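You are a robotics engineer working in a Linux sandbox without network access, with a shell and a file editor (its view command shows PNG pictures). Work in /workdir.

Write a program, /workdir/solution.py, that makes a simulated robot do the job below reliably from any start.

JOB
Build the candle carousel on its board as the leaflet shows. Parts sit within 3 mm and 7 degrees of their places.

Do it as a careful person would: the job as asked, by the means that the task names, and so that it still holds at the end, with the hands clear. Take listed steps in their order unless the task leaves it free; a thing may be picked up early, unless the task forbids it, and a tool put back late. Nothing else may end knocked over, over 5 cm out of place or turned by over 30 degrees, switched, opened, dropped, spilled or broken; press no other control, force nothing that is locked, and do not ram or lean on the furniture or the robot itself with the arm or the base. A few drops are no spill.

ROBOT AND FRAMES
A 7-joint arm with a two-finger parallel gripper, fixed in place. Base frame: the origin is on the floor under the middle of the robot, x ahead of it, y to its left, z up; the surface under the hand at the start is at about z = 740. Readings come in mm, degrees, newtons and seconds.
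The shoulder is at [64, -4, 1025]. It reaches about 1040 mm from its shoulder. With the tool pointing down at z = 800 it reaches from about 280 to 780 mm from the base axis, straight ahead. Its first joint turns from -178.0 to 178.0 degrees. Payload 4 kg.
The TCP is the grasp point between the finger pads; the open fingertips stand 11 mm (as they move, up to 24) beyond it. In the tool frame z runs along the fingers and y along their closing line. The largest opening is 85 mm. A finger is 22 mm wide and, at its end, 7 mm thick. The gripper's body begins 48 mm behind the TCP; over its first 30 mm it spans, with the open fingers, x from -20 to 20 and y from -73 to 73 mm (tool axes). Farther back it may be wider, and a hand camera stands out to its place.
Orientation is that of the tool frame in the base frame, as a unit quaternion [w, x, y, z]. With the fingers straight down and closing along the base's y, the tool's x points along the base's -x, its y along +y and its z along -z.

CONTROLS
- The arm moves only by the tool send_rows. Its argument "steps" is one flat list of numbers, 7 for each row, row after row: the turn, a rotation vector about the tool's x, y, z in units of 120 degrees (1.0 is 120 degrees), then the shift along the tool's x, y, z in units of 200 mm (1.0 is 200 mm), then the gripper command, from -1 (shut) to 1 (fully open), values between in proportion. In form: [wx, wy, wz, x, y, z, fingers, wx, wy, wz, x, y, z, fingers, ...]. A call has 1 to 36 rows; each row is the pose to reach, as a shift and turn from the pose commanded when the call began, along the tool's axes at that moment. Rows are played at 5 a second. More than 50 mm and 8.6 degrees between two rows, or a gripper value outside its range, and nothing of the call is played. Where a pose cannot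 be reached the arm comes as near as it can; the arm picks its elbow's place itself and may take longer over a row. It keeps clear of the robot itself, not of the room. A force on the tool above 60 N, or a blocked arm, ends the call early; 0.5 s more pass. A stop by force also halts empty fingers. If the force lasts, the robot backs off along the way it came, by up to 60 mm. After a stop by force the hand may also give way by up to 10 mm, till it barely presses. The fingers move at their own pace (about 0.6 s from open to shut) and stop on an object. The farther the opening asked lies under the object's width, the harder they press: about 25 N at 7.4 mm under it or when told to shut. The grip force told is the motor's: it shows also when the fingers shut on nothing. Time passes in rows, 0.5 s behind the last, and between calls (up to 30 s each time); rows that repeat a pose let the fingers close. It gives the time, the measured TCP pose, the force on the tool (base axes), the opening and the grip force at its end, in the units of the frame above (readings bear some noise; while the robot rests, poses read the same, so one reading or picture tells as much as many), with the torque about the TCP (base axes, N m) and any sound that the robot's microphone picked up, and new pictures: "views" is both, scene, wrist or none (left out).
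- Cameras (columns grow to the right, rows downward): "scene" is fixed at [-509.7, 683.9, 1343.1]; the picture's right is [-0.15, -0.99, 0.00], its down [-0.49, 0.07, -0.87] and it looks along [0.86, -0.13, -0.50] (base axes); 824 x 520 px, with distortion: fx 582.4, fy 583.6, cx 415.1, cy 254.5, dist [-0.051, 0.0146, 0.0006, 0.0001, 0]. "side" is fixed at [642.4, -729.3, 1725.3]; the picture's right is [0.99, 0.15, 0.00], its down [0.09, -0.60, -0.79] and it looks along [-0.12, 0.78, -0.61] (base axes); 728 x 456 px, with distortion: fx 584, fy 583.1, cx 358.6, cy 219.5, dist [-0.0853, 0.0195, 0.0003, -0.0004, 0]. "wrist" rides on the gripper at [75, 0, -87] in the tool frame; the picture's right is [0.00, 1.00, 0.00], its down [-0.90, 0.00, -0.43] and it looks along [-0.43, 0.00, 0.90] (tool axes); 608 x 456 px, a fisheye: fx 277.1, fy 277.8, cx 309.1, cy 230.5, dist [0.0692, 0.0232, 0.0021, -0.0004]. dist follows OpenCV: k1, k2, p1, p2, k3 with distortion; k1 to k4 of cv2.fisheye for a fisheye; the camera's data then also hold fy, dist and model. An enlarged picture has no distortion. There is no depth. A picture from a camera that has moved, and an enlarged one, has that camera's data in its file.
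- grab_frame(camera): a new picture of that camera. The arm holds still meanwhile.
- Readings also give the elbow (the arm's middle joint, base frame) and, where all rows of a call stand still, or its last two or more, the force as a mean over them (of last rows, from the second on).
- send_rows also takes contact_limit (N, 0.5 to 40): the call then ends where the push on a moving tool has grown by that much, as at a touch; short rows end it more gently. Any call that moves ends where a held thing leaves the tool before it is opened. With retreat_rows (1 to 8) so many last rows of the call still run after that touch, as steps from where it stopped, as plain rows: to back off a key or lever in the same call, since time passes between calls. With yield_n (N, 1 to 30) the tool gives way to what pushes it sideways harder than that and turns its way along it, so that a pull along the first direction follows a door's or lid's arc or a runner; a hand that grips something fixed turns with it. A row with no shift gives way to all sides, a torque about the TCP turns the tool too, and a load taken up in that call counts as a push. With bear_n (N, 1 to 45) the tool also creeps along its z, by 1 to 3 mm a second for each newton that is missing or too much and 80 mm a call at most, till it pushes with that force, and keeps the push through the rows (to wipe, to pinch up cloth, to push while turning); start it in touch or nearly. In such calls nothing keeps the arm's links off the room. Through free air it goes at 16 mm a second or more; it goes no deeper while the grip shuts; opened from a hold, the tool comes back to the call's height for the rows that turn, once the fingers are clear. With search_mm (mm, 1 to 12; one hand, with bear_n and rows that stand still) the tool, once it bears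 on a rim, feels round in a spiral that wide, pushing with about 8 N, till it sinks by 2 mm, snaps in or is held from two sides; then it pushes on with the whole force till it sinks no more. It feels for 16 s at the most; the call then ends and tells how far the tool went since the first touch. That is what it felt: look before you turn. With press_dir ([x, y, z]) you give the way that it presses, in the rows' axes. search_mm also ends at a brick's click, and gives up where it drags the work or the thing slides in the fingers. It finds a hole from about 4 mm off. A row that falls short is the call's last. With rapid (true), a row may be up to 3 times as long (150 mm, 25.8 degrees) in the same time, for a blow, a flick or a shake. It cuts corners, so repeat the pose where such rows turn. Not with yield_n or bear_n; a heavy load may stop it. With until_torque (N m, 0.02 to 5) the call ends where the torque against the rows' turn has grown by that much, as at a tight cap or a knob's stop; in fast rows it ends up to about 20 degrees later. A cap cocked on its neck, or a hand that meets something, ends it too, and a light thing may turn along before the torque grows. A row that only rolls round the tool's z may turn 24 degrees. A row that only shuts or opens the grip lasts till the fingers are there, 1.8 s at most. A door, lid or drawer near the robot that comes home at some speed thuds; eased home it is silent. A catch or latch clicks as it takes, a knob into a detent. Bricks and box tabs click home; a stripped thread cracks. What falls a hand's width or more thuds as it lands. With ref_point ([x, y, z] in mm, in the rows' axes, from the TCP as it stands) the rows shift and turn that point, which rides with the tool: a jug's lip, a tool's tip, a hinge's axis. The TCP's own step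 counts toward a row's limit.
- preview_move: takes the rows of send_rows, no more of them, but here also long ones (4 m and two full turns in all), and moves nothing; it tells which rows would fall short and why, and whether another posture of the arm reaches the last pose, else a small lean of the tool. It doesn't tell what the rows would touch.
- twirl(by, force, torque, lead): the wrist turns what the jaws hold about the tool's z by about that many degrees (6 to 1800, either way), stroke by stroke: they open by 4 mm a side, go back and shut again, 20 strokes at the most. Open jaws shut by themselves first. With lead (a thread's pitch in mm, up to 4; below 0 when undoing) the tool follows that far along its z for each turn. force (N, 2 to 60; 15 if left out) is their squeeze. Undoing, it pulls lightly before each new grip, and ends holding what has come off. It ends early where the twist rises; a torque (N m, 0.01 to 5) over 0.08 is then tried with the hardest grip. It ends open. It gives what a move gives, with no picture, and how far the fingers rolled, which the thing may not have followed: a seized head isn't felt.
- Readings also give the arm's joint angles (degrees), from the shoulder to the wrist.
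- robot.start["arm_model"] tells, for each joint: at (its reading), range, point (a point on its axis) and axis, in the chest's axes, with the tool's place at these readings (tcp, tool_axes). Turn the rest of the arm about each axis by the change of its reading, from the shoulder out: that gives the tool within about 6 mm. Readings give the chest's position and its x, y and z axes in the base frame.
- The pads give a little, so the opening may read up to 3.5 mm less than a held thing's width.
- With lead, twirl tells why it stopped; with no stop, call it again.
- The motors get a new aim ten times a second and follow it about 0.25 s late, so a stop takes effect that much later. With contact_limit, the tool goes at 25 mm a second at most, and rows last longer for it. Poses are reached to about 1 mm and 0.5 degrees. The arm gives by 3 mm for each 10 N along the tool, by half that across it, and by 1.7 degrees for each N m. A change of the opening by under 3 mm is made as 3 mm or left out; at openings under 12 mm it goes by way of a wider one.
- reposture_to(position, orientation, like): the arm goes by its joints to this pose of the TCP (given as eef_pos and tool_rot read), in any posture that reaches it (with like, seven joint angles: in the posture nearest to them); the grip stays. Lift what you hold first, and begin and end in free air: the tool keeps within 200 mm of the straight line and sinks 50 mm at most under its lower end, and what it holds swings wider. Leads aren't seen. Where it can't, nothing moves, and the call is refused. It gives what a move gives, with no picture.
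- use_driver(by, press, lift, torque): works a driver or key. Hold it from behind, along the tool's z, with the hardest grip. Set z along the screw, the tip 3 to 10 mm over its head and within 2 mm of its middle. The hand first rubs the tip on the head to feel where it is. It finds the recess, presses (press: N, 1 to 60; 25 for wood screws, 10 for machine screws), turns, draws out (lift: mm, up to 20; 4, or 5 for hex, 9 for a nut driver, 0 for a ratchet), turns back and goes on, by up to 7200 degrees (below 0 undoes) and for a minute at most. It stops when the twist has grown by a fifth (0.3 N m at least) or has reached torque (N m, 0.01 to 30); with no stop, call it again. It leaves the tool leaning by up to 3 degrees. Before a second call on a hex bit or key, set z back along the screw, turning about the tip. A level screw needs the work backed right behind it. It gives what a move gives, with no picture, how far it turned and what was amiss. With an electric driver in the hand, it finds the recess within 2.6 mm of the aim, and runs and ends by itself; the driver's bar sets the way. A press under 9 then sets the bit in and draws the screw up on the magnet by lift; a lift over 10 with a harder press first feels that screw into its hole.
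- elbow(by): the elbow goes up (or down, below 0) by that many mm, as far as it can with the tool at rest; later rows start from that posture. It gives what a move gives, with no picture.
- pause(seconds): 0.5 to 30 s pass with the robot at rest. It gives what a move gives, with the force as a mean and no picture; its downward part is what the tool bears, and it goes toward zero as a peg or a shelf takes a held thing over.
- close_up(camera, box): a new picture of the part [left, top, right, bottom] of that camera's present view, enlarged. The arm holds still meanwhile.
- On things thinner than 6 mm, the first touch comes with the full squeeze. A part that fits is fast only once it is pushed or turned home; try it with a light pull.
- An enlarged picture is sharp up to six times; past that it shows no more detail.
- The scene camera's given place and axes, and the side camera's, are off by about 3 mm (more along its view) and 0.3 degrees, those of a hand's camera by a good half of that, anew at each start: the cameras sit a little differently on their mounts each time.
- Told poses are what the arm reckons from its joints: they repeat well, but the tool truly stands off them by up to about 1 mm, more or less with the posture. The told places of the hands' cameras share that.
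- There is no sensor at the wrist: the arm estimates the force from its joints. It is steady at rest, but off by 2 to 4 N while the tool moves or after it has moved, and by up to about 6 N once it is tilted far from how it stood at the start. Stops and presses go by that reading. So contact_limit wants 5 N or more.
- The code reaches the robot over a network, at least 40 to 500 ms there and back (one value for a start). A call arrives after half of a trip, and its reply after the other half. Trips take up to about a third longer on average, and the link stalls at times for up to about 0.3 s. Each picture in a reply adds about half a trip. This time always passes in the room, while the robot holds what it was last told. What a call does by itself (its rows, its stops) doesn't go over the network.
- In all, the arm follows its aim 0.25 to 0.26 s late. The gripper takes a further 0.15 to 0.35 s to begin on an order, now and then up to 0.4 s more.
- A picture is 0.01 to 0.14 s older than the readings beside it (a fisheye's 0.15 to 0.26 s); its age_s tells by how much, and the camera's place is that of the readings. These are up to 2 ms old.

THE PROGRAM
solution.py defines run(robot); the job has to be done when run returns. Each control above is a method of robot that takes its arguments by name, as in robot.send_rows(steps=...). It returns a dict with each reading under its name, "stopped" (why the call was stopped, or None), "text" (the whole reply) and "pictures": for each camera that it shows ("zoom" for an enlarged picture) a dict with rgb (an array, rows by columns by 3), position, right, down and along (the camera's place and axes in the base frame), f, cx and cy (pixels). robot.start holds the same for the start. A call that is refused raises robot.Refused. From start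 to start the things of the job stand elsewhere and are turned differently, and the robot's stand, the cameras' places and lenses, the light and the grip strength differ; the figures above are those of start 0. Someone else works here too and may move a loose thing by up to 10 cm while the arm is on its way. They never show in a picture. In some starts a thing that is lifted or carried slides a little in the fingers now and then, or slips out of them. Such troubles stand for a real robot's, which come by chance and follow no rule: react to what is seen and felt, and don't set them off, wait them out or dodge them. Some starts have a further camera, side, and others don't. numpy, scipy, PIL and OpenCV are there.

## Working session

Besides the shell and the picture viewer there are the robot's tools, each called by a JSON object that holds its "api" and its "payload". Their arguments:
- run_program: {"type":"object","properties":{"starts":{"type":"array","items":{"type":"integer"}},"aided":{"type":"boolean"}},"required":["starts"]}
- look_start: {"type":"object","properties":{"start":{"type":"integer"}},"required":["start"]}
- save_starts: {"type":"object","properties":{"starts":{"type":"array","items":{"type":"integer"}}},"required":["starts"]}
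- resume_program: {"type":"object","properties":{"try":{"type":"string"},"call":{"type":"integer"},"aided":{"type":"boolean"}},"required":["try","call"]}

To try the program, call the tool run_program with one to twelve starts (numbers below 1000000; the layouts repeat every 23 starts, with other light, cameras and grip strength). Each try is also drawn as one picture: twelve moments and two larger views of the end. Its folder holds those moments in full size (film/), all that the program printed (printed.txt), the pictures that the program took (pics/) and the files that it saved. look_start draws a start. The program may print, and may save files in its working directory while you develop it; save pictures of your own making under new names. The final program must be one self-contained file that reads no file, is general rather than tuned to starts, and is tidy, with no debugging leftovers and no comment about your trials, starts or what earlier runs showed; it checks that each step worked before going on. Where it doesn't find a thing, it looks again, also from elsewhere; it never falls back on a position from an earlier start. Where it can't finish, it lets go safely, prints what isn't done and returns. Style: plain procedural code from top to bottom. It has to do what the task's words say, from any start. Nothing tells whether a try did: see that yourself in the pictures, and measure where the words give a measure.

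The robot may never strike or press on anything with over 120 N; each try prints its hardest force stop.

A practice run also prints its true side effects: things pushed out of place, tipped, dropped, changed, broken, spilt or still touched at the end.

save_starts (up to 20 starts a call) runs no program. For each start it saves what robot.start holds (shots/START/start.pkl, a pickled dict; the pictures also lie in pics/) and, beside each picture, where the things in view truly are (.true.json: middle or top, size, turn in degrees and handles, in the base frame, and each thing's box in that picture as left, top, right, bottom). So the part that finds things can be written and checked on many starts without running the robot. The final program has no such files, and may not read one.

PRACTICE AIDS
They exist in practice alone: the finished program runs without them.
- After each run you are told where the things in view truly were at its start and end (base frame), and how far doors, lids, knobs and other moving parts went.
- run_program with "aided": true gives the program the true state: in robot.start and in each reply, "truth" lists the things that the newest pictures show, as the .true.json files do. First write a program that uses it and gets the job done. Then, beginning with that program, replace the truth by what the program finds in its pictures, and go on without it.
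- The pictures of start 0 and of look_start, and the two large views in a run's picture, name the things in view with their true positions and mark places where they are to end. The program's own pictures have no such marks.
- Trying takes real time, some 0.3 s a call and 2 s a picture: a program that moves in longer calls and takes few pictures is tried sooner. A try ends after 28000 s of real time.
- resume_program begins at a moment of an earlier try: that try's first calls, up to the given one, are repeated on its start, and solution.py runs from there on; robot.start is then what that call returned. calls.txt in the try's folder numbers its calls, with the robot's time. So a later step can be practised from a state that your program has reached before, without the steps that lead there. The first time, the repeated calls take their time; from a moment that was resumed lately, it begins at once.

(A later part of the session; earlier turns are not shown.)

View /workdir/v/sc0.png

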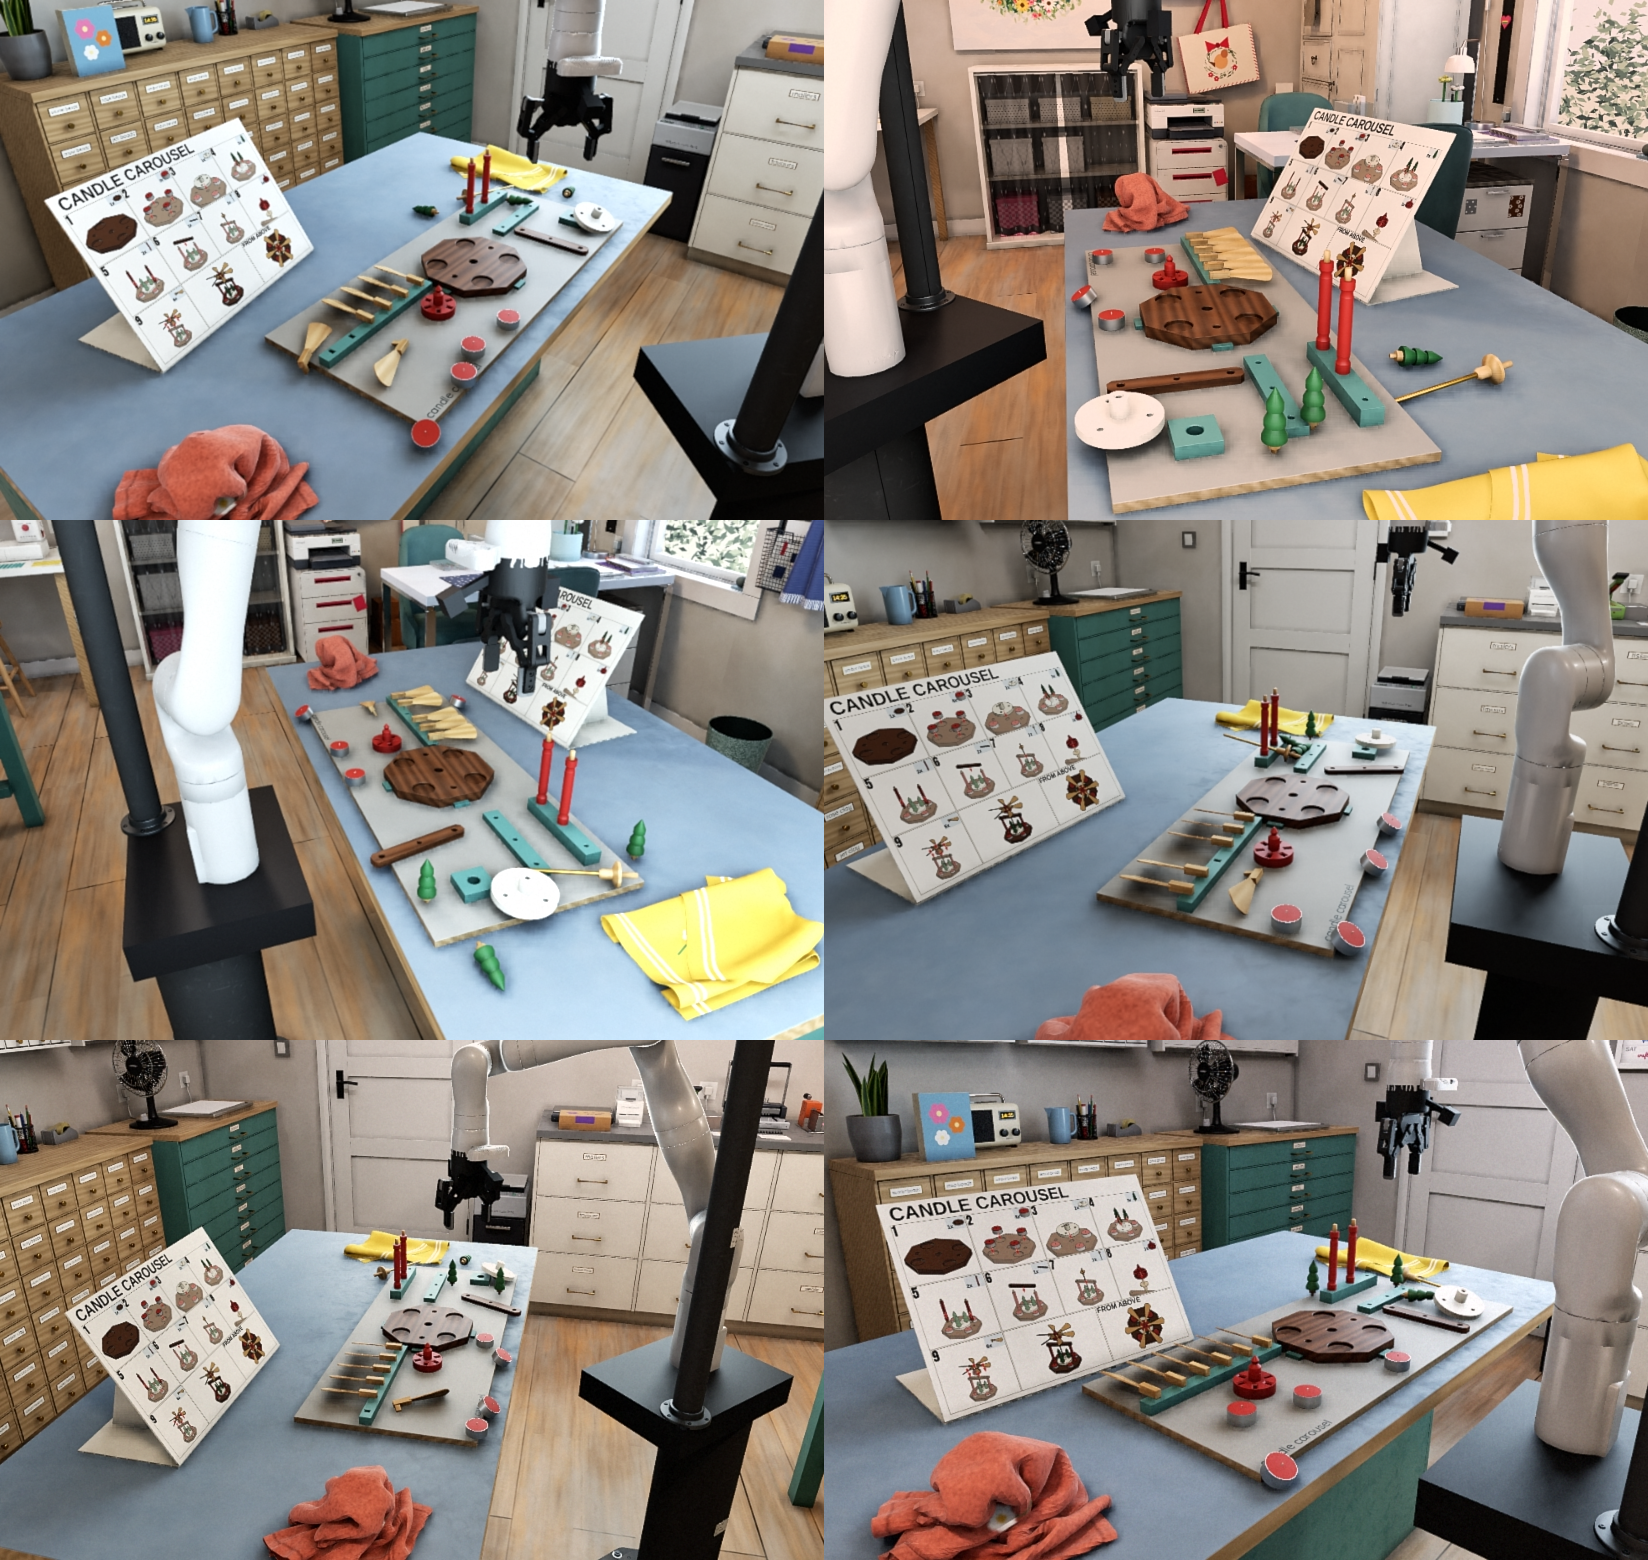

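View /workdir/v/sc6.png

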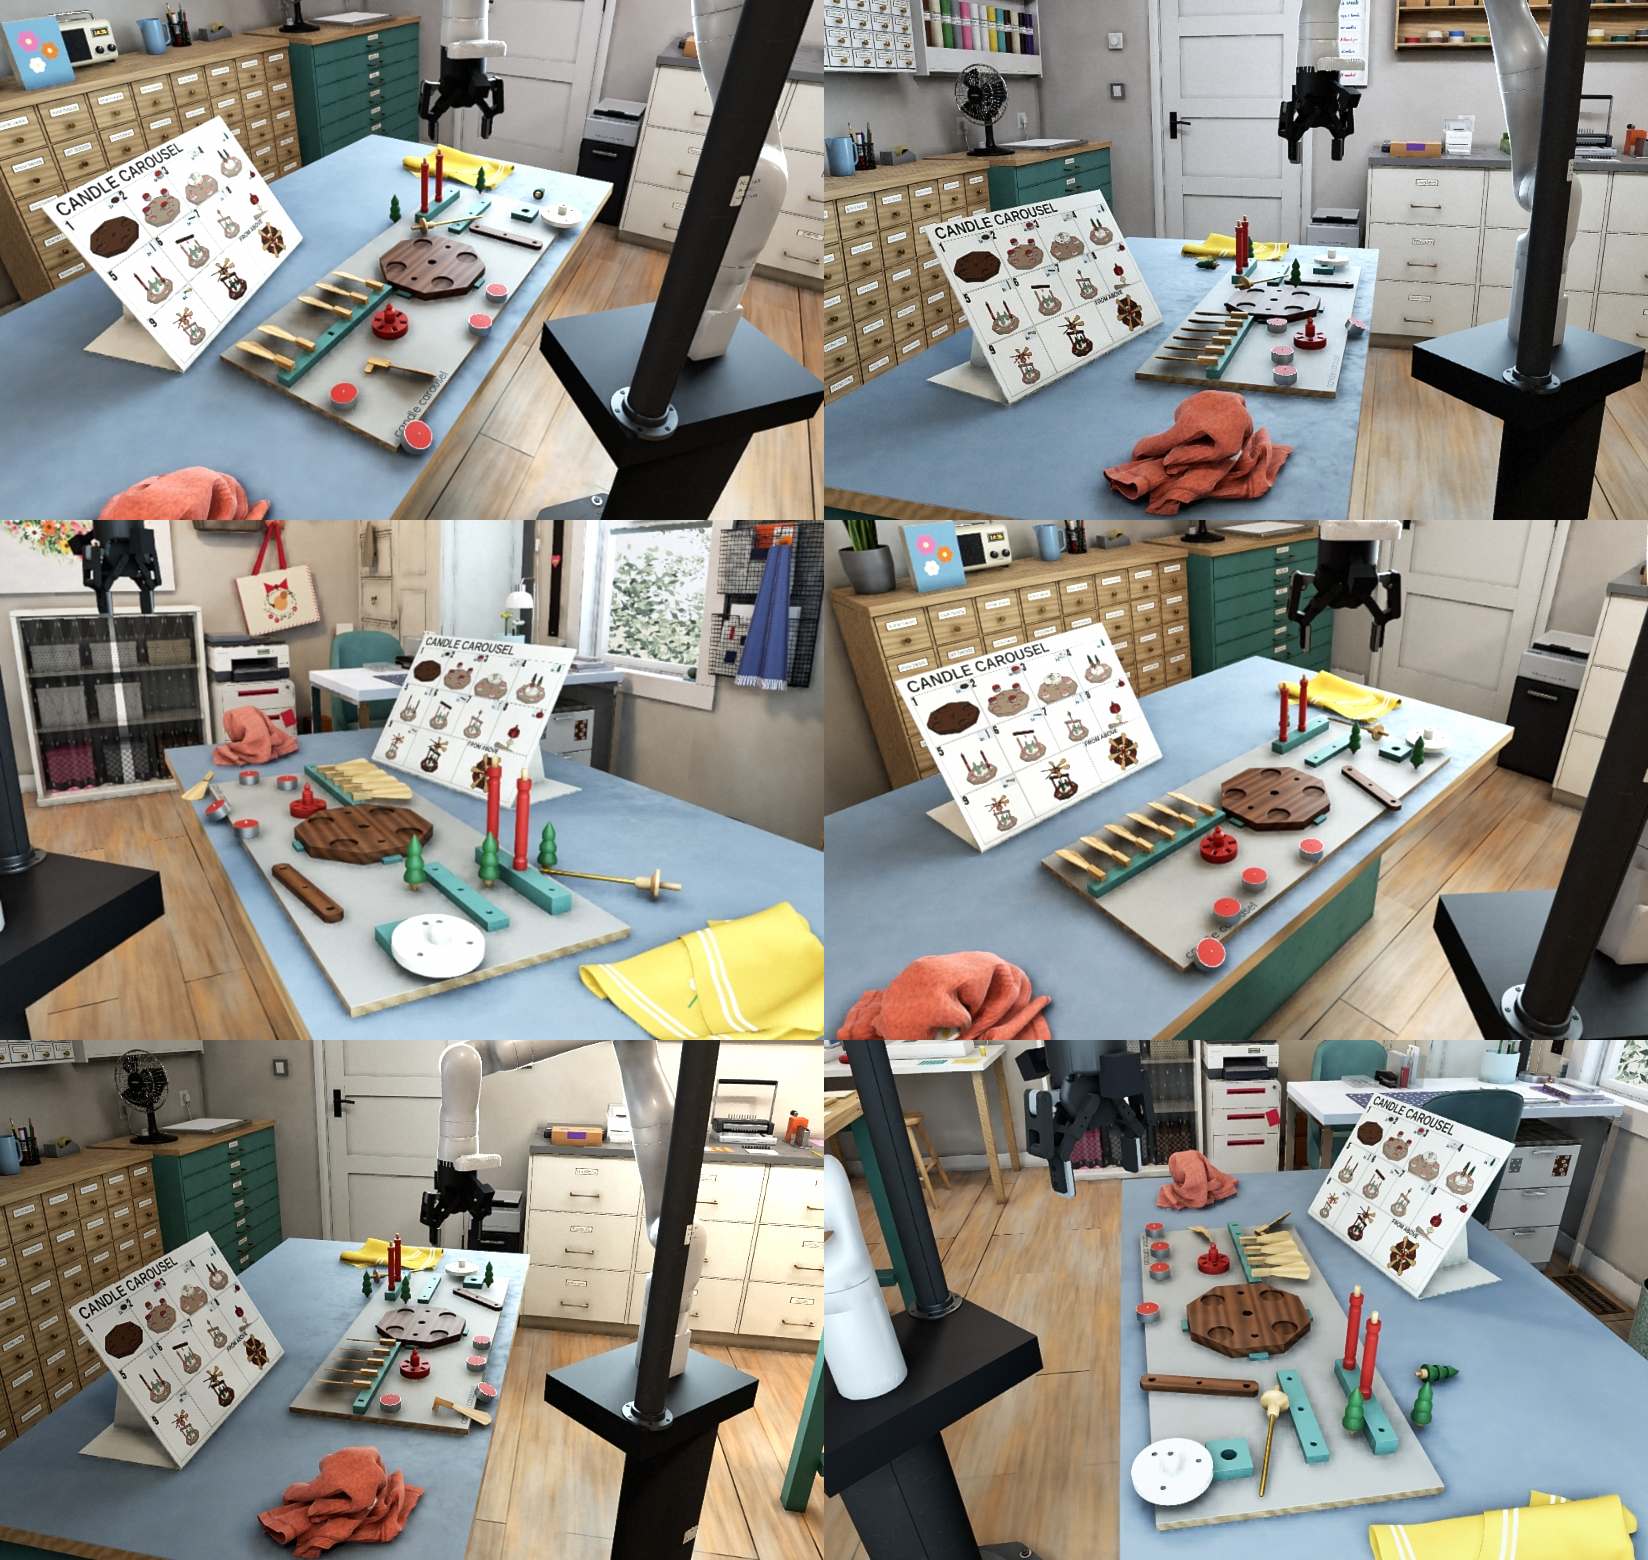

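View /workdir/v/sc12.png

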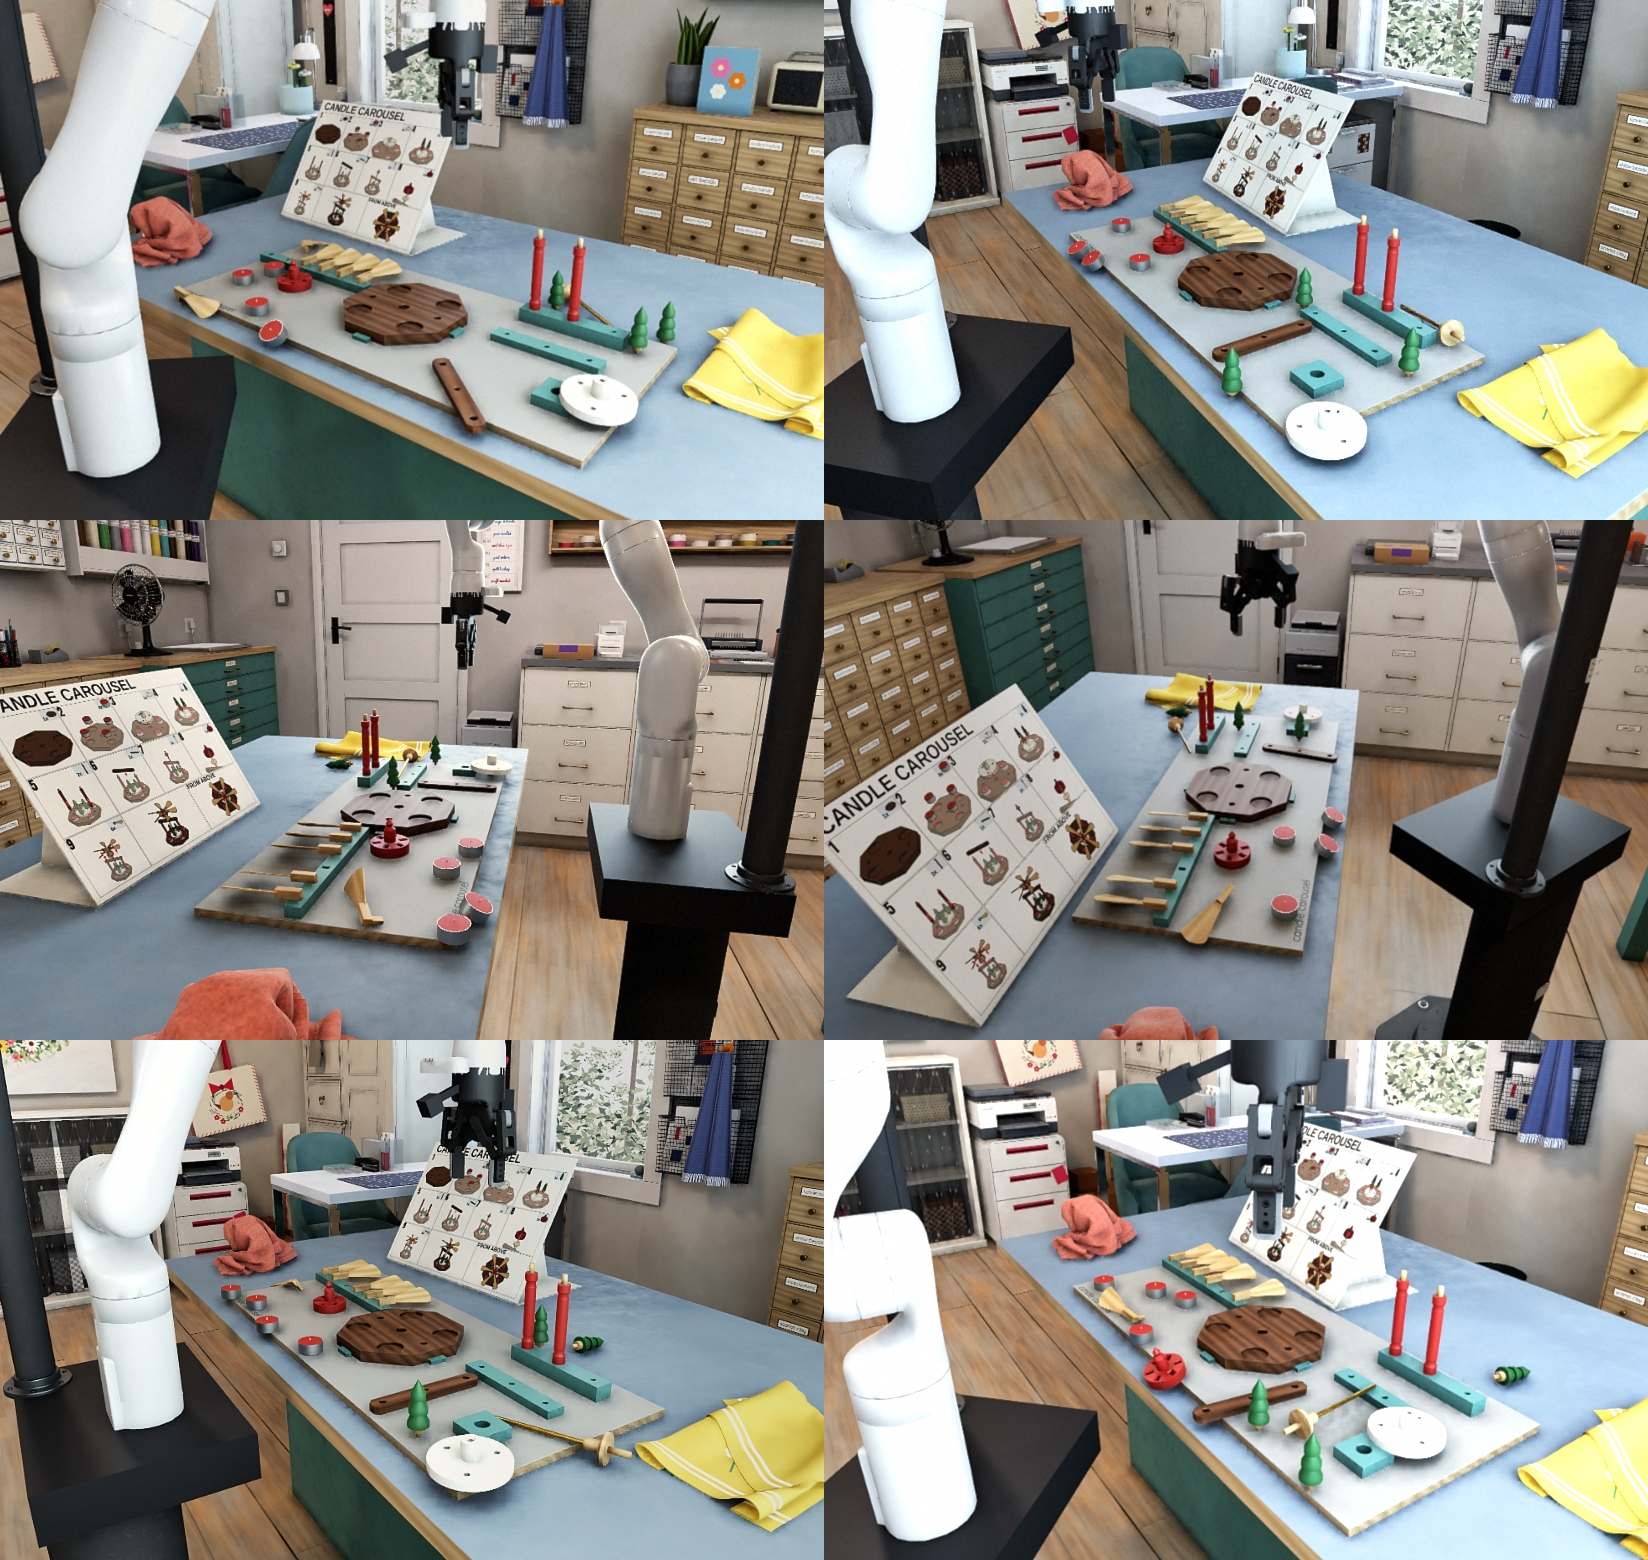

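```bash
cd /workdir; cat runs/002_start0/pics/003_zoom.json; echo
cat > lib0.py <<'E'
import numpy as np, time
from scipy.spatial.transform import Rotation as Rot
def quat2R(q): return Rot.from_quat([q[1],q[2],q[3],q[0]]).as_matrix()
def unit(v):
    v=np.asarray(v,float); return v/np.linalg.norm(v)
def Rz(a): return Rot.from_euler('z',a,degrees=True).as_matrix()
def Ry(a): return Rot.from_euler('y',a,degrees=True).as_matrix()
def Rx(a): return Rot.from_euler('x',a,degrees=True).as_matrix()
DOWN=np.diag([-1.,1,-1])
S={}
def init(robot):
    S['robot']=robot; r=robot.start; S['r']=r
    S['p']=np.array(r['eef_pos']); S['R']=quat2R(r['tool_rot']); S['g']=min(1,r['opening']/42.5-1)
    cam=r['pictures'].get('wrist')
    if cam:
        S['cam']=cam
        Rc=np.array([cam['right'],cam['down'],cam['along']]).T
        S['Rtc']=S['R'].T@Rc; S['ptc']=S['R'].T@(np.array(cam['position'])-S['p'])
def goto(p,R,g=None,step=45,astep=8,hold=0,**kw):
    if g is not None: S['g']=g
    p=np.asarray(p,float)
    p0,R0=S['p'],S['R']
    w=Rot.from_matrix(R0.T@R).as_rotvec()
    n=max(1,int(np.ceil(max(np.linalg.norm(p-p0)/step,np.degrees(np.linalg.norm(w))/astep))))
    poses=[(p0+(p-p0)*k/n,R0@Rot.from_rotvec(w*k/n).as_matrix()) for k in range(1,n+1)]
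    poses+=[poses[-1]]*hold
    for i in range(0,len(poses),20):
        rows=[]
        for q,Q in poses[i:i+20]:
            rows+=list(np.degrees(Rot.from_matrix(S['R'].T@Q).as_rotvec())/120)+list(S['R'].T@(q-S['p'])/200)+[S['g']]
        r=S['robot'].send_rows(steps=[float(x) for x in rows],**kw)
        S['p'],S['R']=q,Q; S['r']=r
        err=np.array(r['eef_pos'])-q
        if r['stopped'] or np.linalg.norm(err)>4:
            print('STOP',r['text']); S['p']=np.array(r['eef_pos']); S['R']=quat2R(r['tool_rot']); break
    return r
def campose():
    r=S['r']; R=quat2R(r['tool_rot']); p=np.array(r['eef_pos'])
    return p+R@S['ptc'],R@S['Rtc']
def proj_fish(X):
    c,Rc=campose(); cam=S['cam']
    Y=(np.atleast_2d(X)-c)@Rc
    r=np.hypot(Y[:,0],Y[:,1]); th=np.arctan2(r,Y[:,2]); k=cam['dist']
    td=th*(1+k[0]*th**2+k[1]*th**4+k[2]*th**6+k[3]*th**8)
    return np.c_[cam['f']*td*Y[:,0]/r+cam['cx'],cam['fy']*td*Y[:,1]/r+cam['cy']]
def zoom(X,rad):
    c,_=campose(); u=proj_fish(X)[0]; h=S['cam']['f']*rad/np.linalg.norm(X-c)
    box=[u[0]-h*4/3,u[1]-h,u[0]+h*4/3,u[1]+h]
    return S['robot'].close_up(camera='wrist',box=[float(b) for b in box])
def view(X,az,el,dist,off=10):
    """camera looks at X from azimuth az (direction from X to camera), elevation el."""
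    d=-np.array([np.cos(np.radians(el))*np.cos(np.radians(az)),np.cos(np.radians(el))*np.sin(np.radians(az)),np.sin(np.radians(el))])
    right=np.array([-np.sin(np.radians(az)),np.cos(np.radians(az)),0])*-1
    down=np.cross(d,right)
    Rc=np.array([right,down,d]).T@Rx(-off)
    R=Rc@S['Rtc'].T
    p=np.asarray(X)-d*dist-R@S['ptc']
    return p,R
E
cat > solution.py <<'E'
import sys,os,time
sys.path.insert(0,'/workdir')
from lib0 import *
def run(robot):
    print(os.getcwd(),os.cpu_count(),[m for m in dir(robot) if m[0]!='_'])
    init(robot); print(S['Rtc'],S['ptc'])
    t=time.time()
    B=np.array([400,385,765.])
    r=goto([400,385,1000],Rz(45)@DOWN,views='wrist'); print(r['text'],time.time()-t,S['p']); t=time.time()
    r=goto([400,385,900],Rz(45)@DOWN,views='wrist'); print(r['text'],time.time()-t); t=time.time()
    r=zoom(B,120); print(r['text'],time.time()-t,{k:v for k,v in r['pictures']['zoom'].items() if k!='rgb'},r.keys()); t=time.time()
    r=goto([400,385,900],Rz(45)@DOWN,g=-1,hold=4,views='wrist'); print(r['text'],time.time()-t); t=time.time()
    r=robot.close_up(camera='wrist',box=[204,200,404,350]); print(r['text'],time.time()-t); t=time.time()
    r=robot.preview_move(steps=[0,0,0,-3,0,0,1]); print(r,time.time()-t); t=time.time()
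    r=robot.preview_move(steps=[0,0,1.2,0,0,0,1]); print(r,time.time()-t); t=time.time()
    r=robot.preview_move(steps=[0,0,0,0,0,-.5,1]); print(r,time.time()-t); t=time.time()
    r=robot.pause(seconds=10); print(r['text'],time.time()-t); t=time.time()
E
```

```text
{"position": [-509.7, 683.9, 1343.1], "right": [-0.1458, -0.9893, 0.0], "down": [-0.4933, 0.0727, -0.8668], "along": [0.8576, -0.1264, -0.4986], "f": 2377.6, "cx": 1237.3, "cy": 576.5, "age_s": 0.055}
```

{"api": "run_program", "payload": {"starts": [0], "aided": true}}

```text
start 0: the program ran to its end; ended at 19 s after 9 calls; force stops 0; side effects: none; picture: runs/003_start0/film.png
truly, at the start (base frame, mm): carousel tealight middle [20.0, 592.0, 755.0], turned 35.0 degrees; carousel tealight middle [119.0, 520.0, 761.0], turned -148.0 degrees; carousel tealight middle [178.0, 492.0, 761.0], turned 131.0 degrees; carousel tealight middle [240.0, 417.0, 761.0], turned -67.0 degrees; carousel post middle [622.0, 396.0, 832.0], turned -45.0 degrees; carousel post middle [668.0, 350.0, 832.0], turned -45.0 degrees; carousel turntable middle [556.0, 130.0, 776.0], turned -70.0 degrees; little tree middle [749.0, 109.0, 751.0], turned 78.0 degrees; little tree middle [692.0, 484.0, 752.0], turned 138.0 degrees; little tree middle [675.0, 265.0, 770.0], turned -5.0 degrees; carousel beam middle [498.0, 251.0, 757.0], turned 45.0 degrees; carousel spindle middle [761.0, 321.0, 757.0], turned -158.0 degrees; carousel hub middle [295.0, 526.0, 778.0], turned 110.0 degrees; carousel vane middle [229.0, 740.0, 754.0], turned -18.0 degrees; carousel vane middle [168.0, 624.0, 763.0], turned 152.0 degrees; carousel vane middle [293.0, 680.0, 768.0], turned 45.0 degrees
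truly, at the end (base frame, mm): carousel tealight middle [20.0, 592.0, 755.0], turned 35.0 degrees; carousel tealight middle [119.0, 520.0, 761.0], turned -148.0 degrees; carousel tealight middle [178.0, 492.0, 761.0], turned 131.0 degrees; carousel tealight middle [240.0, 417.0, 761.0], turned -67.0 degrees; carousel post middle [622.0, 396.0, 832.0], turned -45.0 degrees; carousel post middle [668.0, 350.0, 832.0], turned -45.0 degrees; carousel turntable middle [556.0, 130.0, 776.0], turned -70.0 degrees; little tree middle [749.0, 109.0, 751.0], turned 78.0 degrees; little tree middle [692.0, 484.0, 752.0], turned 138.0 degrees; little tree middle [675.0, 265.0, 770.0], turned -5.0 degrees; carousel beam middle [498.0, 251.0, 757.0], turned 45.0 degrees; carousel spindle middle [761.0, 321.0, 757.0], turned -158.0 degrees; carousel hub middle [295.0, 526.0, 778.0], turned 110.0 degrees; carousel vane middle [229.0, 740.0, 754.0], turned -18.0 degrees; carousel vane middle [168.0, 624.0, 763.0], turned 152.0 degrees; carousel vane middle [293.0, 680.0, 768.0], turned 45.0 degrees
 'foot_top_z': [752.0, 769.0]}, {'name': 'carousel tealight', 'centre': [178.0, 492.0, 761.0], 'size': [38.0, 38.0, 18.0], 'yaw': 131.0, 'tilt': 0, 'foot_top_z': [752.0, 769.0]}, {'name': 'carousel tealight', 'centre': [240.0, 417.0, 761.0], 'size': [38.0, 38.0, 18.0], 'yaw': -67.0, 'tilt': 0, 'foot_top_z': [752.0, 769.0]}, {'name': 'carousel post', 'centre': [622.0, 396.0, 832.0], 'size': [18.0, 18.0, 142.0], 'yaw': -45.0, 'tilt': 0, 'foot_top_z': [761.0, 903.0]}, {'name': 'carousel post', 'centre': [668.0, 350.0, 832.0], 'size': [18.0, 18.0, 142.0], 'yaw': -45.0, 'tilt': 0, 'foot_top_z': [761.0, 903.0]}, {'name': 'carousel turntable', 'centre': [556.0, 130.0, 776.0], 'size': [91.0, 91.0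, 47.0], 'yaw': -70.0, 'tilt': 20, 'foot_top_z': [736.0, 817.0]}, {'name': 'little tree', 'centre': [749.0, 109.0, 751.0], 'size': [27.0, 27.0, 74.0], 'yaw': 78.0, 'tilt': 97, 'foot_top_z': [730.0, 772.0]}, {'name': 'little tree', 'centre': [692.0, 484.0, 752.0], 'size': [27.0, 27.0, 74.0], 'yaw': 138.0, 'tilt': 96, 'foot_top_z': [733.0, 771.0]}, {'name': 'little tree', 'centre': [675.0, 265.0, 770.0], 'size': [27.0, 27.0, 74.0], 'yaw': -5.0, 'tilt': 78, 'foot_top_z': [746.0, 793.0]}, {'name': 'carousel beam', 'centre': [498.0, 251.0, 757.0], 'size': [164.0, 24.0, 11.0], 'yaw': 45.0, 'tilt': 0, 'foot_top_z': [752.0, 763.0]}, {'name': 'carousel spindle', 'centre': [761.0, 321.0, 757.0], 'size': [38.0, 38.0, 174.0], 'yaw': -158.0, 'tilt': 88, 'foot_top_z': [732.0, 782.0]}, {'name': 'carousel hub', 'centre': [295.0, 526.0, 778.0], 'size': [59.0, 59.0, 52.0], 'yaw': 110.0, 'tilt': 0, 'foot_top_z': [752.0, 804.0]}, {'name': 'carousel vane', 'centre': [229.0, 740.0, 754.0], 'size': [107.0, 36.0, 30.0], 'yaw': -18.0, 'tilt': 15, 'foot_top_z': [733.0, 775.0]}, {'name': 'carousel vane', 'centre': [168.0, 624.0, 763.0], 'size': [107.0, 36.0, 30.0], 'yaw': 152.0, 'tilt': 79, 'foot_top_z': [737.0, 789.0]}, {'name': 'carousel vane', 'centre': [293.0, 680.0, 768.0], 'size': [107.0, 36.0, 30.0], 'yaw': 45.0, 'tilt': 2, 'foot_top_z': [751.0, 785.0]}], 'pictures': {}} 0.23742008209228516
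time: 18.4
eef_pos: [400.1, 385.3, 900.5]
tool_rot: [-0.001, -0.381, 0.925, 0.001]
wrist_force: [1.2, 2.0, 0.1]
mean force: [1.31, 1.99, 0.12]
moment: [-0.17, 0.26, 0.14]
opening: 0.0
grasp_force: 20.3
joint angles: [37.9, 36.7, -17.3, 84.5, 11.5, 60.6, 167.2]
elbow: [261.1, 148.9, 1362.9]
chest position: [0.1, -0.1, 1024.9]
chest axes: [[1.0, 0.0, 0.0], [0.0, 1.0, 0.0], [0.0, 0.0, 1.0]] 8.766090631484985
```

```bash
cd /workdir; sed "s/'truth': \[.*\], 'pictures'/'pictures'/" runs/003_start0/printed.txt | cut -c1-900; ls runs/003_start0/pics; python3 -c "
from PIL import Image
import glob
fs=sorted(glob.glob('runs/003_start0/pics/00[1-9]*.png'))[1:]
W=Image.new('RGB',(608*2,456*2))
for i,f in enumerate(fs[:4]):
    im=Image.open(f); print(f,im.size); W.paste(im,((i%2)*608,(i//2)*456))
W.save('v/a.png')"
```

```text
/workdir/runs/003_start0 2 ['Refused', 'start']
[[-1.40000160e-03 -9.03000535e-01 -4.29697547e-01]
 [ 1.00000160e+00 -1.06540107e-03 -7.53395093e-04]
 [ 1.99998400e-04 -4.29700535e-01  9.03002453e-01]] [ 7.58000232e+01 -2.31999536e-02 -8.73999768e+01]
time: 1.9
eef_pos: [401.1, 384.9, 1000.3]
tool_rot: [-0.003, -0.382, 0.924, 0.002]
wrist_force: [0.2, 0.9, -0.9]
moment: [0.0, -0.01, -0.11]
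opening: 85.2
grasp_force: 0.0
joint angles: [41.3, 30.8, -11.8, 74.1, 5.9, 75.8, 172.0]
elbow: [225.1, 137.0, 1386.9]
joints allow a turn about the tool's z of: [360.0, -40.0]
chest position: [0.1, -0.1, 1024.9]
chest axes: [[1.0, 0.0, 0.0], [0.0, 1.0, 0.0], [0.0, 0.0, 1.0]] 2.7342910766601562 [ 400.  385. 1000.]
time: 3.3
eef_pos: [400.9, 384.3, 900.4]
tool_rot: [-0.001, -0.381, 0.925, 0.001]
wrist_force: [0.8, 2.2, 0.4]
moment: [-0.21, 0.25, 0.11]
opening: 85.2
grasp_force: 0.0
joint angles: [37.8, 36.7, -17.4, 84.6, 11.6, 60.6, 167.2]
elbow: [261.1, 148.9, 1362.9]
joints allow a turn about the tool's z of: [360.0, -40.0]
chest position: [0.1, -0.1, 1024.9]
chest axes: [[1.0, 0.0, 0.0], [0.0, 1.0, 0.0], [0.0, 0.0, 1.0]] 1.8567328453063965
1.27 times; it has an f, cx and cy of its own 0.953883171081543 {'position': array([346.3, 332.1, 988.2]), 'right': array([-0.7043,  0.7099,  0.0028]), 'down': array([0.6426, 0.6357, 0.4277]), 'along': array([ 0.3018,  0.3029, -0.9039]), 'f': 350.8, 'cx': 301.5, 'cy': 361.9, 'age_s': 0.2} dict_keys(['stopped', 'text', '1.27 times; it has an f, cx and cy of its own', 'truth', 'pictures'])
time: 6.6
eef_pos: [400.1, 385.3, 900.5]
tool_rot: [-0.001, -0.381, 0.925, 0.001]
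wrist_force: [1.4, 2.0, 0.0]
mean force: [1.28, 1.97, 0.1]
moment: [-0.17, 0.27, 0.15]
opening: 0.0
grasp_force: 20.3
joint angles: [37.9, 36.7, -17.3, 84.5, 11.5, 60.6, 167.2]
elbow: [261.1, 148.9, 1362.9]
joints allow a turn about the tool's z of: [360.0, -40.0]
chest position: [0.1, -0.1, 1024.9]
chest axes: [[1.0, 0.0, 0.0], [0.0, 1.0, 0.0], [0.0, 0.0, 1.0]] 2.8110134601593018
2.79 times; it has an f, cx and cy of its own 1.303640365600586
{'stopped': None, 'text': 'would fall short: row 1 (row 1: joint 7 at its end (1 is at the shoulder); short by 404.0 mm and 0.0 degrees; no clear posture reaches the last pose from here)', 'would fall short': 'row 1 (row 1: joint 7 at its end (1 is at the shoulder); short by 404.0 mm and 0.0 degrees; no clear posture reaches the last pose from here)', 'pictures': {}} 0.43374133110046387
{'stopped': None, 'text': 'every row is in reach', 'every row is in reach': '', 'pictures': {}} 0.2421562671661377
{'stopped': None, 'text': 'every row is in reach', 'every row is in reach': '', 'pictures': {}} 0.23742008209228516
time: 18.4
eef_pos: [400.1, 385.3, 900.5]
tool_rot: [-0.001, -0.381, 0.925, 0.001]
wrist_force: [1.2, 2.0, 0.1]
mean force: [1.31, 1.99, 0.12]
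moment: [-0.17, 0.26, 0.14]
opening: 0.0
grasp_force: 20.3
joint angles: [37.9, 36.7, -17.3, 84.5, 11.5, 60.6, 167.2]
elbow: [261.1, 148.9, 1362.9]
chest position: [0.1, -0.1, 1024.9]
chest axes: [[1.0, 0.0, 0.0], [0.0, 1.0, 0.0], [0.0, 0.0, 1.0]] 8.766090631484985
000_scene.json
000_scene.png
000_side.json
000_side.png
000_wrist.json
000_wrist.png
001_wrist.json
001_wrist.png
002_wrist.json
002_wrist.png
003_zoom.json
003_zoom.png
004_wrist.json
004_wrist.png
006_zoom.json
006_zoom.png
runs/003_start0/pics/002_wrist.png (608, 456)
runs/003_start0/pics/003_zoom.png (608, 608)
runs/003_start0/pics/004_wrist.png (608, 456)
runs/003_start0/pics/006_zoom.png (608, 608)
```

View /workdir/v/a.png

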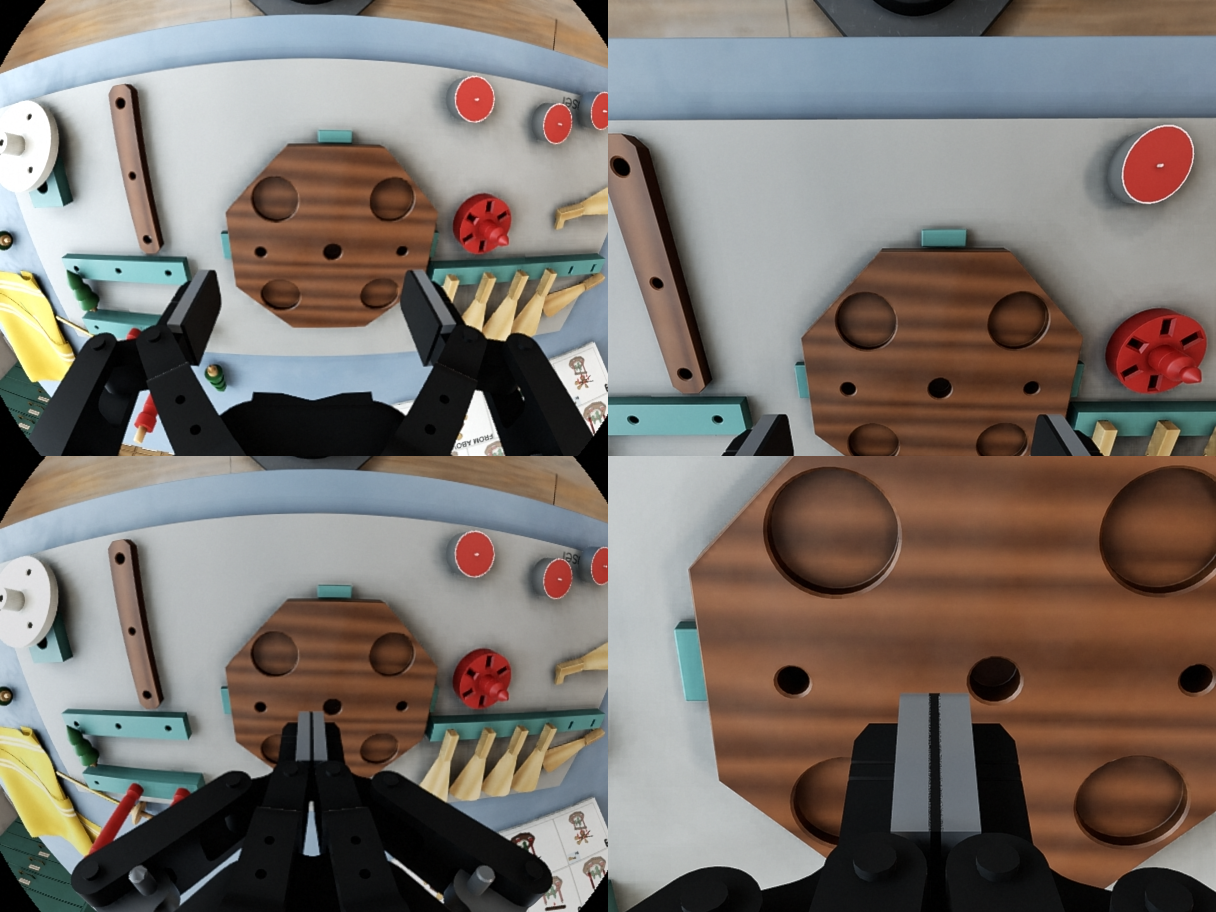

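```bash
cd /workdir; cat >> lib0.py <<'E'

def arm_init(st):
    m=st['arm_model']; S['arm']=m
    S['c0']=np.array(st['chest position'])
    S['pt']=np.array(m['point'])+S['c0']; S['ax']=np.array([unit(a) for a in m['axis']])
    S['at']=np.array(m['at']); S['rng']=np.array(m['range'])
    S['tcp0']=np.array(m['tcp'])+S['c0']; S['R0']=Rot.from_matrix(np.array(m['tool_axes']).T).as_matrix()
def fk(q):
    R=np.eye(3); t=np.zeros(3); A=[];P=[]
    Ms=Rot.from_rotvec(S['ax']*np.radians(q-S['at'])[:,None]).as_matrix()
    for i in range(7):
        A.append(R@S['ax'][i]); P.append(R@S['pt'][i]+t)
        t=t+R@(S['pt'][i]-Ms[i]@S['pt'][i]); R=R@Ms[i]
    return R@S['tcp0']+t,R@S['R0'],np.array(A),np.array(P)
def ik(p,R):
    w=p-R[:,2]*309
    az=np.degrees(np.arctan2(w[1],w[0]))
    best=None
    for j7 in (0,120,-120):
        q=np.array([az,30,0,80,0,70,j7],float)
        for it in range(40):
            pp,RR,A,P=fk(q)
            e=np.r_[(p-pp)/300,Rot.from_matrix(R@RR.T).as_rotvec()]
            if np.linalg.norm(e)<1e-3: break
            J=np.r_[np.cross(A,pp-P).T/300,A.T]; J[:,2]=0
            d=np.degrees(J.T@np.linalg.solve(J@J.T+1e-3*np.eye(6),e))
            q+=d*min(1,25/np.abs(d).max())
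        else: continue
        q=(q+180)%360-180
        if np.all(q>S['rng'][:,0]+1) and np.all(q<S['rng'][:,1]-1): return q
def R2quat(R):
    q=Rot.from_matrix(R).as_quat(); return [float(q[3]),float(q[0]),float(q[1]),float(q[2])]
def sync(r):
    S['r']=r; S['p']=np.array(r['eef_pos']); S['R']=quat2R(r['tool_rot'])
def travel(p,R,high=1010):
    q=ik(np.array([p[0],p[1],max(high,p[2])]),R)
    if q is None or ik(p,R) is None: print('no ik',p); return False
    if S['p'][2]<high-1: goto([S['p'][0],S['p'][1],high],S['R'])
    try: r=S['robot'].reposture_to(position=[float(p[0]),float(p[1]),float(max(high,p[2]))],orientation=R2quat(R),like=[float(x) for x in q])
    except S['robot'].Refused as e: print('refused',e); return False
    sync(r); print('like',q.round(),r['joint angles'],r['time'])
    goto(p,R,hold=4)
    return True
E
cat > solution.py <<'E'
import sys,os,time
sys.path.insert(0,'/workdir')
from lib0 import *
def run(robot):
    init(robot); arm_init(robot.start)
    T=robot.start['truth']
    def shot(name,X,az,el,dist,rad):
        X=np.array(X,float)
        p,R=view(X,az,el,dist,off=0)
        for k in range(10):
            if p[2]<815: dist+=10; p,R=view(X,az,el,dist,off=0)
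        if travel(p,R):
            zoom(X,rad); print('SHOT',name,X,az,el,dist,p.round(),S['r']['time'])
    if T[0]['centre'][0]==20:
        shot('tree',[692,484,752],45,88,190,45)
        shot('tree',[749,109,751],200,88,190,45)
        shot('spindle',[761,321,757],200,88,230,100)
        zoom(np.array([761,321,757.])+55*np.array([-.37,.93,0]),45)
        zoom(np.array([761,321,757.])-55*np.array([-.37,.93,0]),45)
        shot('tt',[556,130,776],45,88,200,60)
        shot('tt',[556,130,776],160,45,200,60)
        shot('tt',[556,130,776],260,45,200,60)
        shot('beam',[498,251,757],135,88,210,95)
        shot('base',[410,378,770],45,88,230,110)
        shot('base',[410,378,770],200,50,230,110)
        shot('hub',[295,526,778],45,88,190,42)
        shot('hub',[295,526,778],190,40,190,42)
        shot('vane',[168,624,763],45,88,190,62)
        shot('vane',[168,624,763],220,45,190,62)
        shot('vane',[293,680,768],160,88,190,62)
        shot('vane',[293,680,768],150,40,190,62)
        shot('tea',[240,417,761],45,88,170,30)
        shot('tea',[240,417,761],200,40,170,30)
        shot('post',[622,396,832],200,35,260,85)
    else:
        for b in ([0,150,130,280],[100,140,230,270],[30,250,160,380],[140,220,270,350],[60,290,190,420]):
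            robot.close_up(camera='scene',box=b)
        for k in range(5): robot.pause(seconds=30)
E
```

```text
(no output)
```

{"api": "run_program", "payload": {"starts": [0,14], "aided": true}}

```text
start 0: the program crashed; ended at 10 s after 5 calls; force stops 0; side effects: carousel post0 is still touched; picture: runs/004_start0/film.png
truly, at the start (base frame, mm): carousel tealight middle [20.0, 592.0, 755.0], turned 35.0 degrees; carousel tealight middle [119.0, 520.0, 761.0], turned -148.0 degrees; carousel tealight middle [178.0, 492.0, 761.0], turned 131.0 degrees; carousel tealight middle [240.0, 417.0, 761.0], turned -67.0 degrees; carousel post middle [622.0, 396.0, 832.0], turned -45.0 degrees; carousel post middle [668.0, 350.0, 832.0], turned -45.0 degrees; carousel turntable middle [556.0, 130.0, 776.0], turned -70.0 degrees; little tree middle [749.0, 109.0, 751.0], turned 78.0 degrees; little tree middle [692.0, 484.0, 752.0], turned 138.0 degrees; little tree middle [675.0, 265.0, 770.0], turned -5.0 degrees; carousel beam middle [498.0, 251.0, 757.0], turned 45.0 degrees; carousel spindle middle [761.0, 321.0, 757.0], turned -158.0 degrees; carousel hub middle [295.0, 526.0, 778.0], turned 110.0 degrees; carousel vane middle [229.0, 740.0, 754.0], turned -18.0 degrees; carousel vane middle [168.0, 624.0, 763.0], turned 152.0 degrees; carousel vane middle [293.0, 680.0, 768.0], turned 45.0 degrees
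truly, at the end (base frame, mm): carousel tealight middle [20.0, 592.0, 755.0], turned 35.0 degrees; carousel tealight middle [119.0, 520.0, 761.0], turned -148.0 degrees; carousel tealight middle [178.0, 492.0, 761.0], turned 131.0 degrees; carousel tealight middle [240.0, 417.0, 761.0], turned -67.0 degrees; carousel post middle [619.0, 393.0, 832.0], turned -45.0 degrees; carousel post middle [668.0, 350.0, 832.0], turned -45.0 degrees; carousel turntable middle [556.0, 130.0, 776.0], turned -70.0 degrees; little tree middle [749.0, 109.0, 751.0], turned 78.0 degrees; little tree middle [692.0, 484.0, 752.0], turned 138.0 degrees; little tree middle [675.0, 265.0, 770.0], turned -4.0 degrees; carousel beam middle [498.0, 251.0, 757.0], turned 45.0 degrees; carousel spindle middle [761.0, 321.0, 757.0], turned -158.0 degrees; carousel hub middle [295.0, 526.0, 778.0], turned 110.0 degrees; carousel vane middle [229.0, 740.0, 754.0], turned -18.0 degrees; carousel vane middle [168.0, 624.0, 763.0], turned 152.0 degrees; carousel vane middle [293.0, 680.0, 768.0], turned 45.0 degrees
like [36. 52.  0. 36. -4. 69. 10.] [35.9, 52.0, 1.1, 36.1, -5.0, 68.7, 10.5] 6.8
SHOT tree [692. 484. 752.] 45 88 190 [672. 464. 832.] 9.2
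no ik [775.38612911 118.75998689 830.53681793]
no ik [786.07433712 330.28253365 876.51245101]
Traceback (most recent call last):
  File "solution.py", line 19, in run
    zoom(np.array([761,321,757.])-55*np.array([-.37,.93,0]),45)
    ~~~~^^^^^^^^^^^^^^^^^^^^^^^^^^^^^^^^^^^^^^^^^^^^^^^^^^^^^^^
  File "/workdir/lib0.py", line 49, in zoom
    return S['robot'].close_up(camera='wrist',box=[float(b) for b in box])
           ~~~~~~~~~~~~~~~~~~~^^^^^^^^^^^^^^^^^^^^^^^^^^^^^^^^^^^^^^^^^^^^
Refused: 609.4097736195483 is not a number from 0 to 608

start 14: the program ran to its end; ended at 156 s after 10 calls; force stops 0; side effects: none; picture: runs/004_start14/film.png
truly, at the start (base frame, mm): carousel tealight middle [327.0, 365.0, 756.0], turned 63.0 degrees; carousel tealight middle [344.0, 429.0, 761.0], turned -67.0 degrees; carousel tealight middle [380.0, 274.0, 761.0], turned -87.0 degrees; carousel tealight middle [357.0, 194.0, 761.0], turned 95.0 degrees; carousel post middle [620.0, -110.0, 832.0], turned -90.0 degrees; carousel post middle [620.0, -175.0, 832.0], turned -90.0 degrees; carousel turntable middle [371.0, -244.0, 776.0], turned -145.0 degrees; little tree middle [555.0, -86.0, 789.0], turned 57.0 degrees; little tree middle [510.0, -304.0, 789.0], turned -174.0 degrees; little tree middle [737.0, -258.0, 751.0], turned 86.0 degrees; carousel beam middle [430.0, -125.0, 757.0], turned 0.0 degrees; carousel spindle middle [570.0, -250.0, 764.0], turned 1.0 degrees; carousel hub middle [479.0, 213.0, 778.0], turned -30.0 degrees; carousel vane middle [588.0, 415.0, 768.0], turned 0.0 degrees; carousel vane middle [588.0, 369.0, 768.0], turned 0.0 degrees; carousel vane middle [466.0, 384.0, 763.0], turned -62.0 degrees
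truly, at the end (base frame, mm): carousel tealight middle [327.0, 365.0, 756.0], turned 63.0 degrees; carousel tealight middle [344.0, 429.0, 761.0], turned -67.0 degrees; carousel tealight middle [380.0, 274.0, 761.0], turned -87.0 degrees; carousel tealight middle [357.0, 194.0, 761.0], turned 95.0 degrees; carousel post middle [620.0, -110.0, 832.0], turned -90.0 degrees; carousel post middle [620.0, -175.0, 832.0], turned -90.0 degrees; carousel turntable middle [371.0, -244.0, 776.0], turned -145.0 degrees; little tree middle [555.0, -86.0, 789.0], turned 57.0 degrees; little tree middle [510.0, -304.0, 789.0], turned -174.0 degrees; little tree middle [737.0, -258.0, 751.0], turned 86.0 degrees; carousel beam middle [430.0, -125.0, 757.0], turned 0.0 degrees; carousel spindle middle [570.0, -250.0, 764.0], turned 1.0 degrees; carousel hub middle [479.0, 213.0, 778.0], turned -30.0 degrees; carousel vane middle [588.0, 415.0, 768.0], turned 0.0 degrees; carousel vane middle [588.0, 369.0, 768.0], turned 0.0 degrees; carousel vane middle [466.0, 384.0, 763.0], turned -62.0 degrees
```

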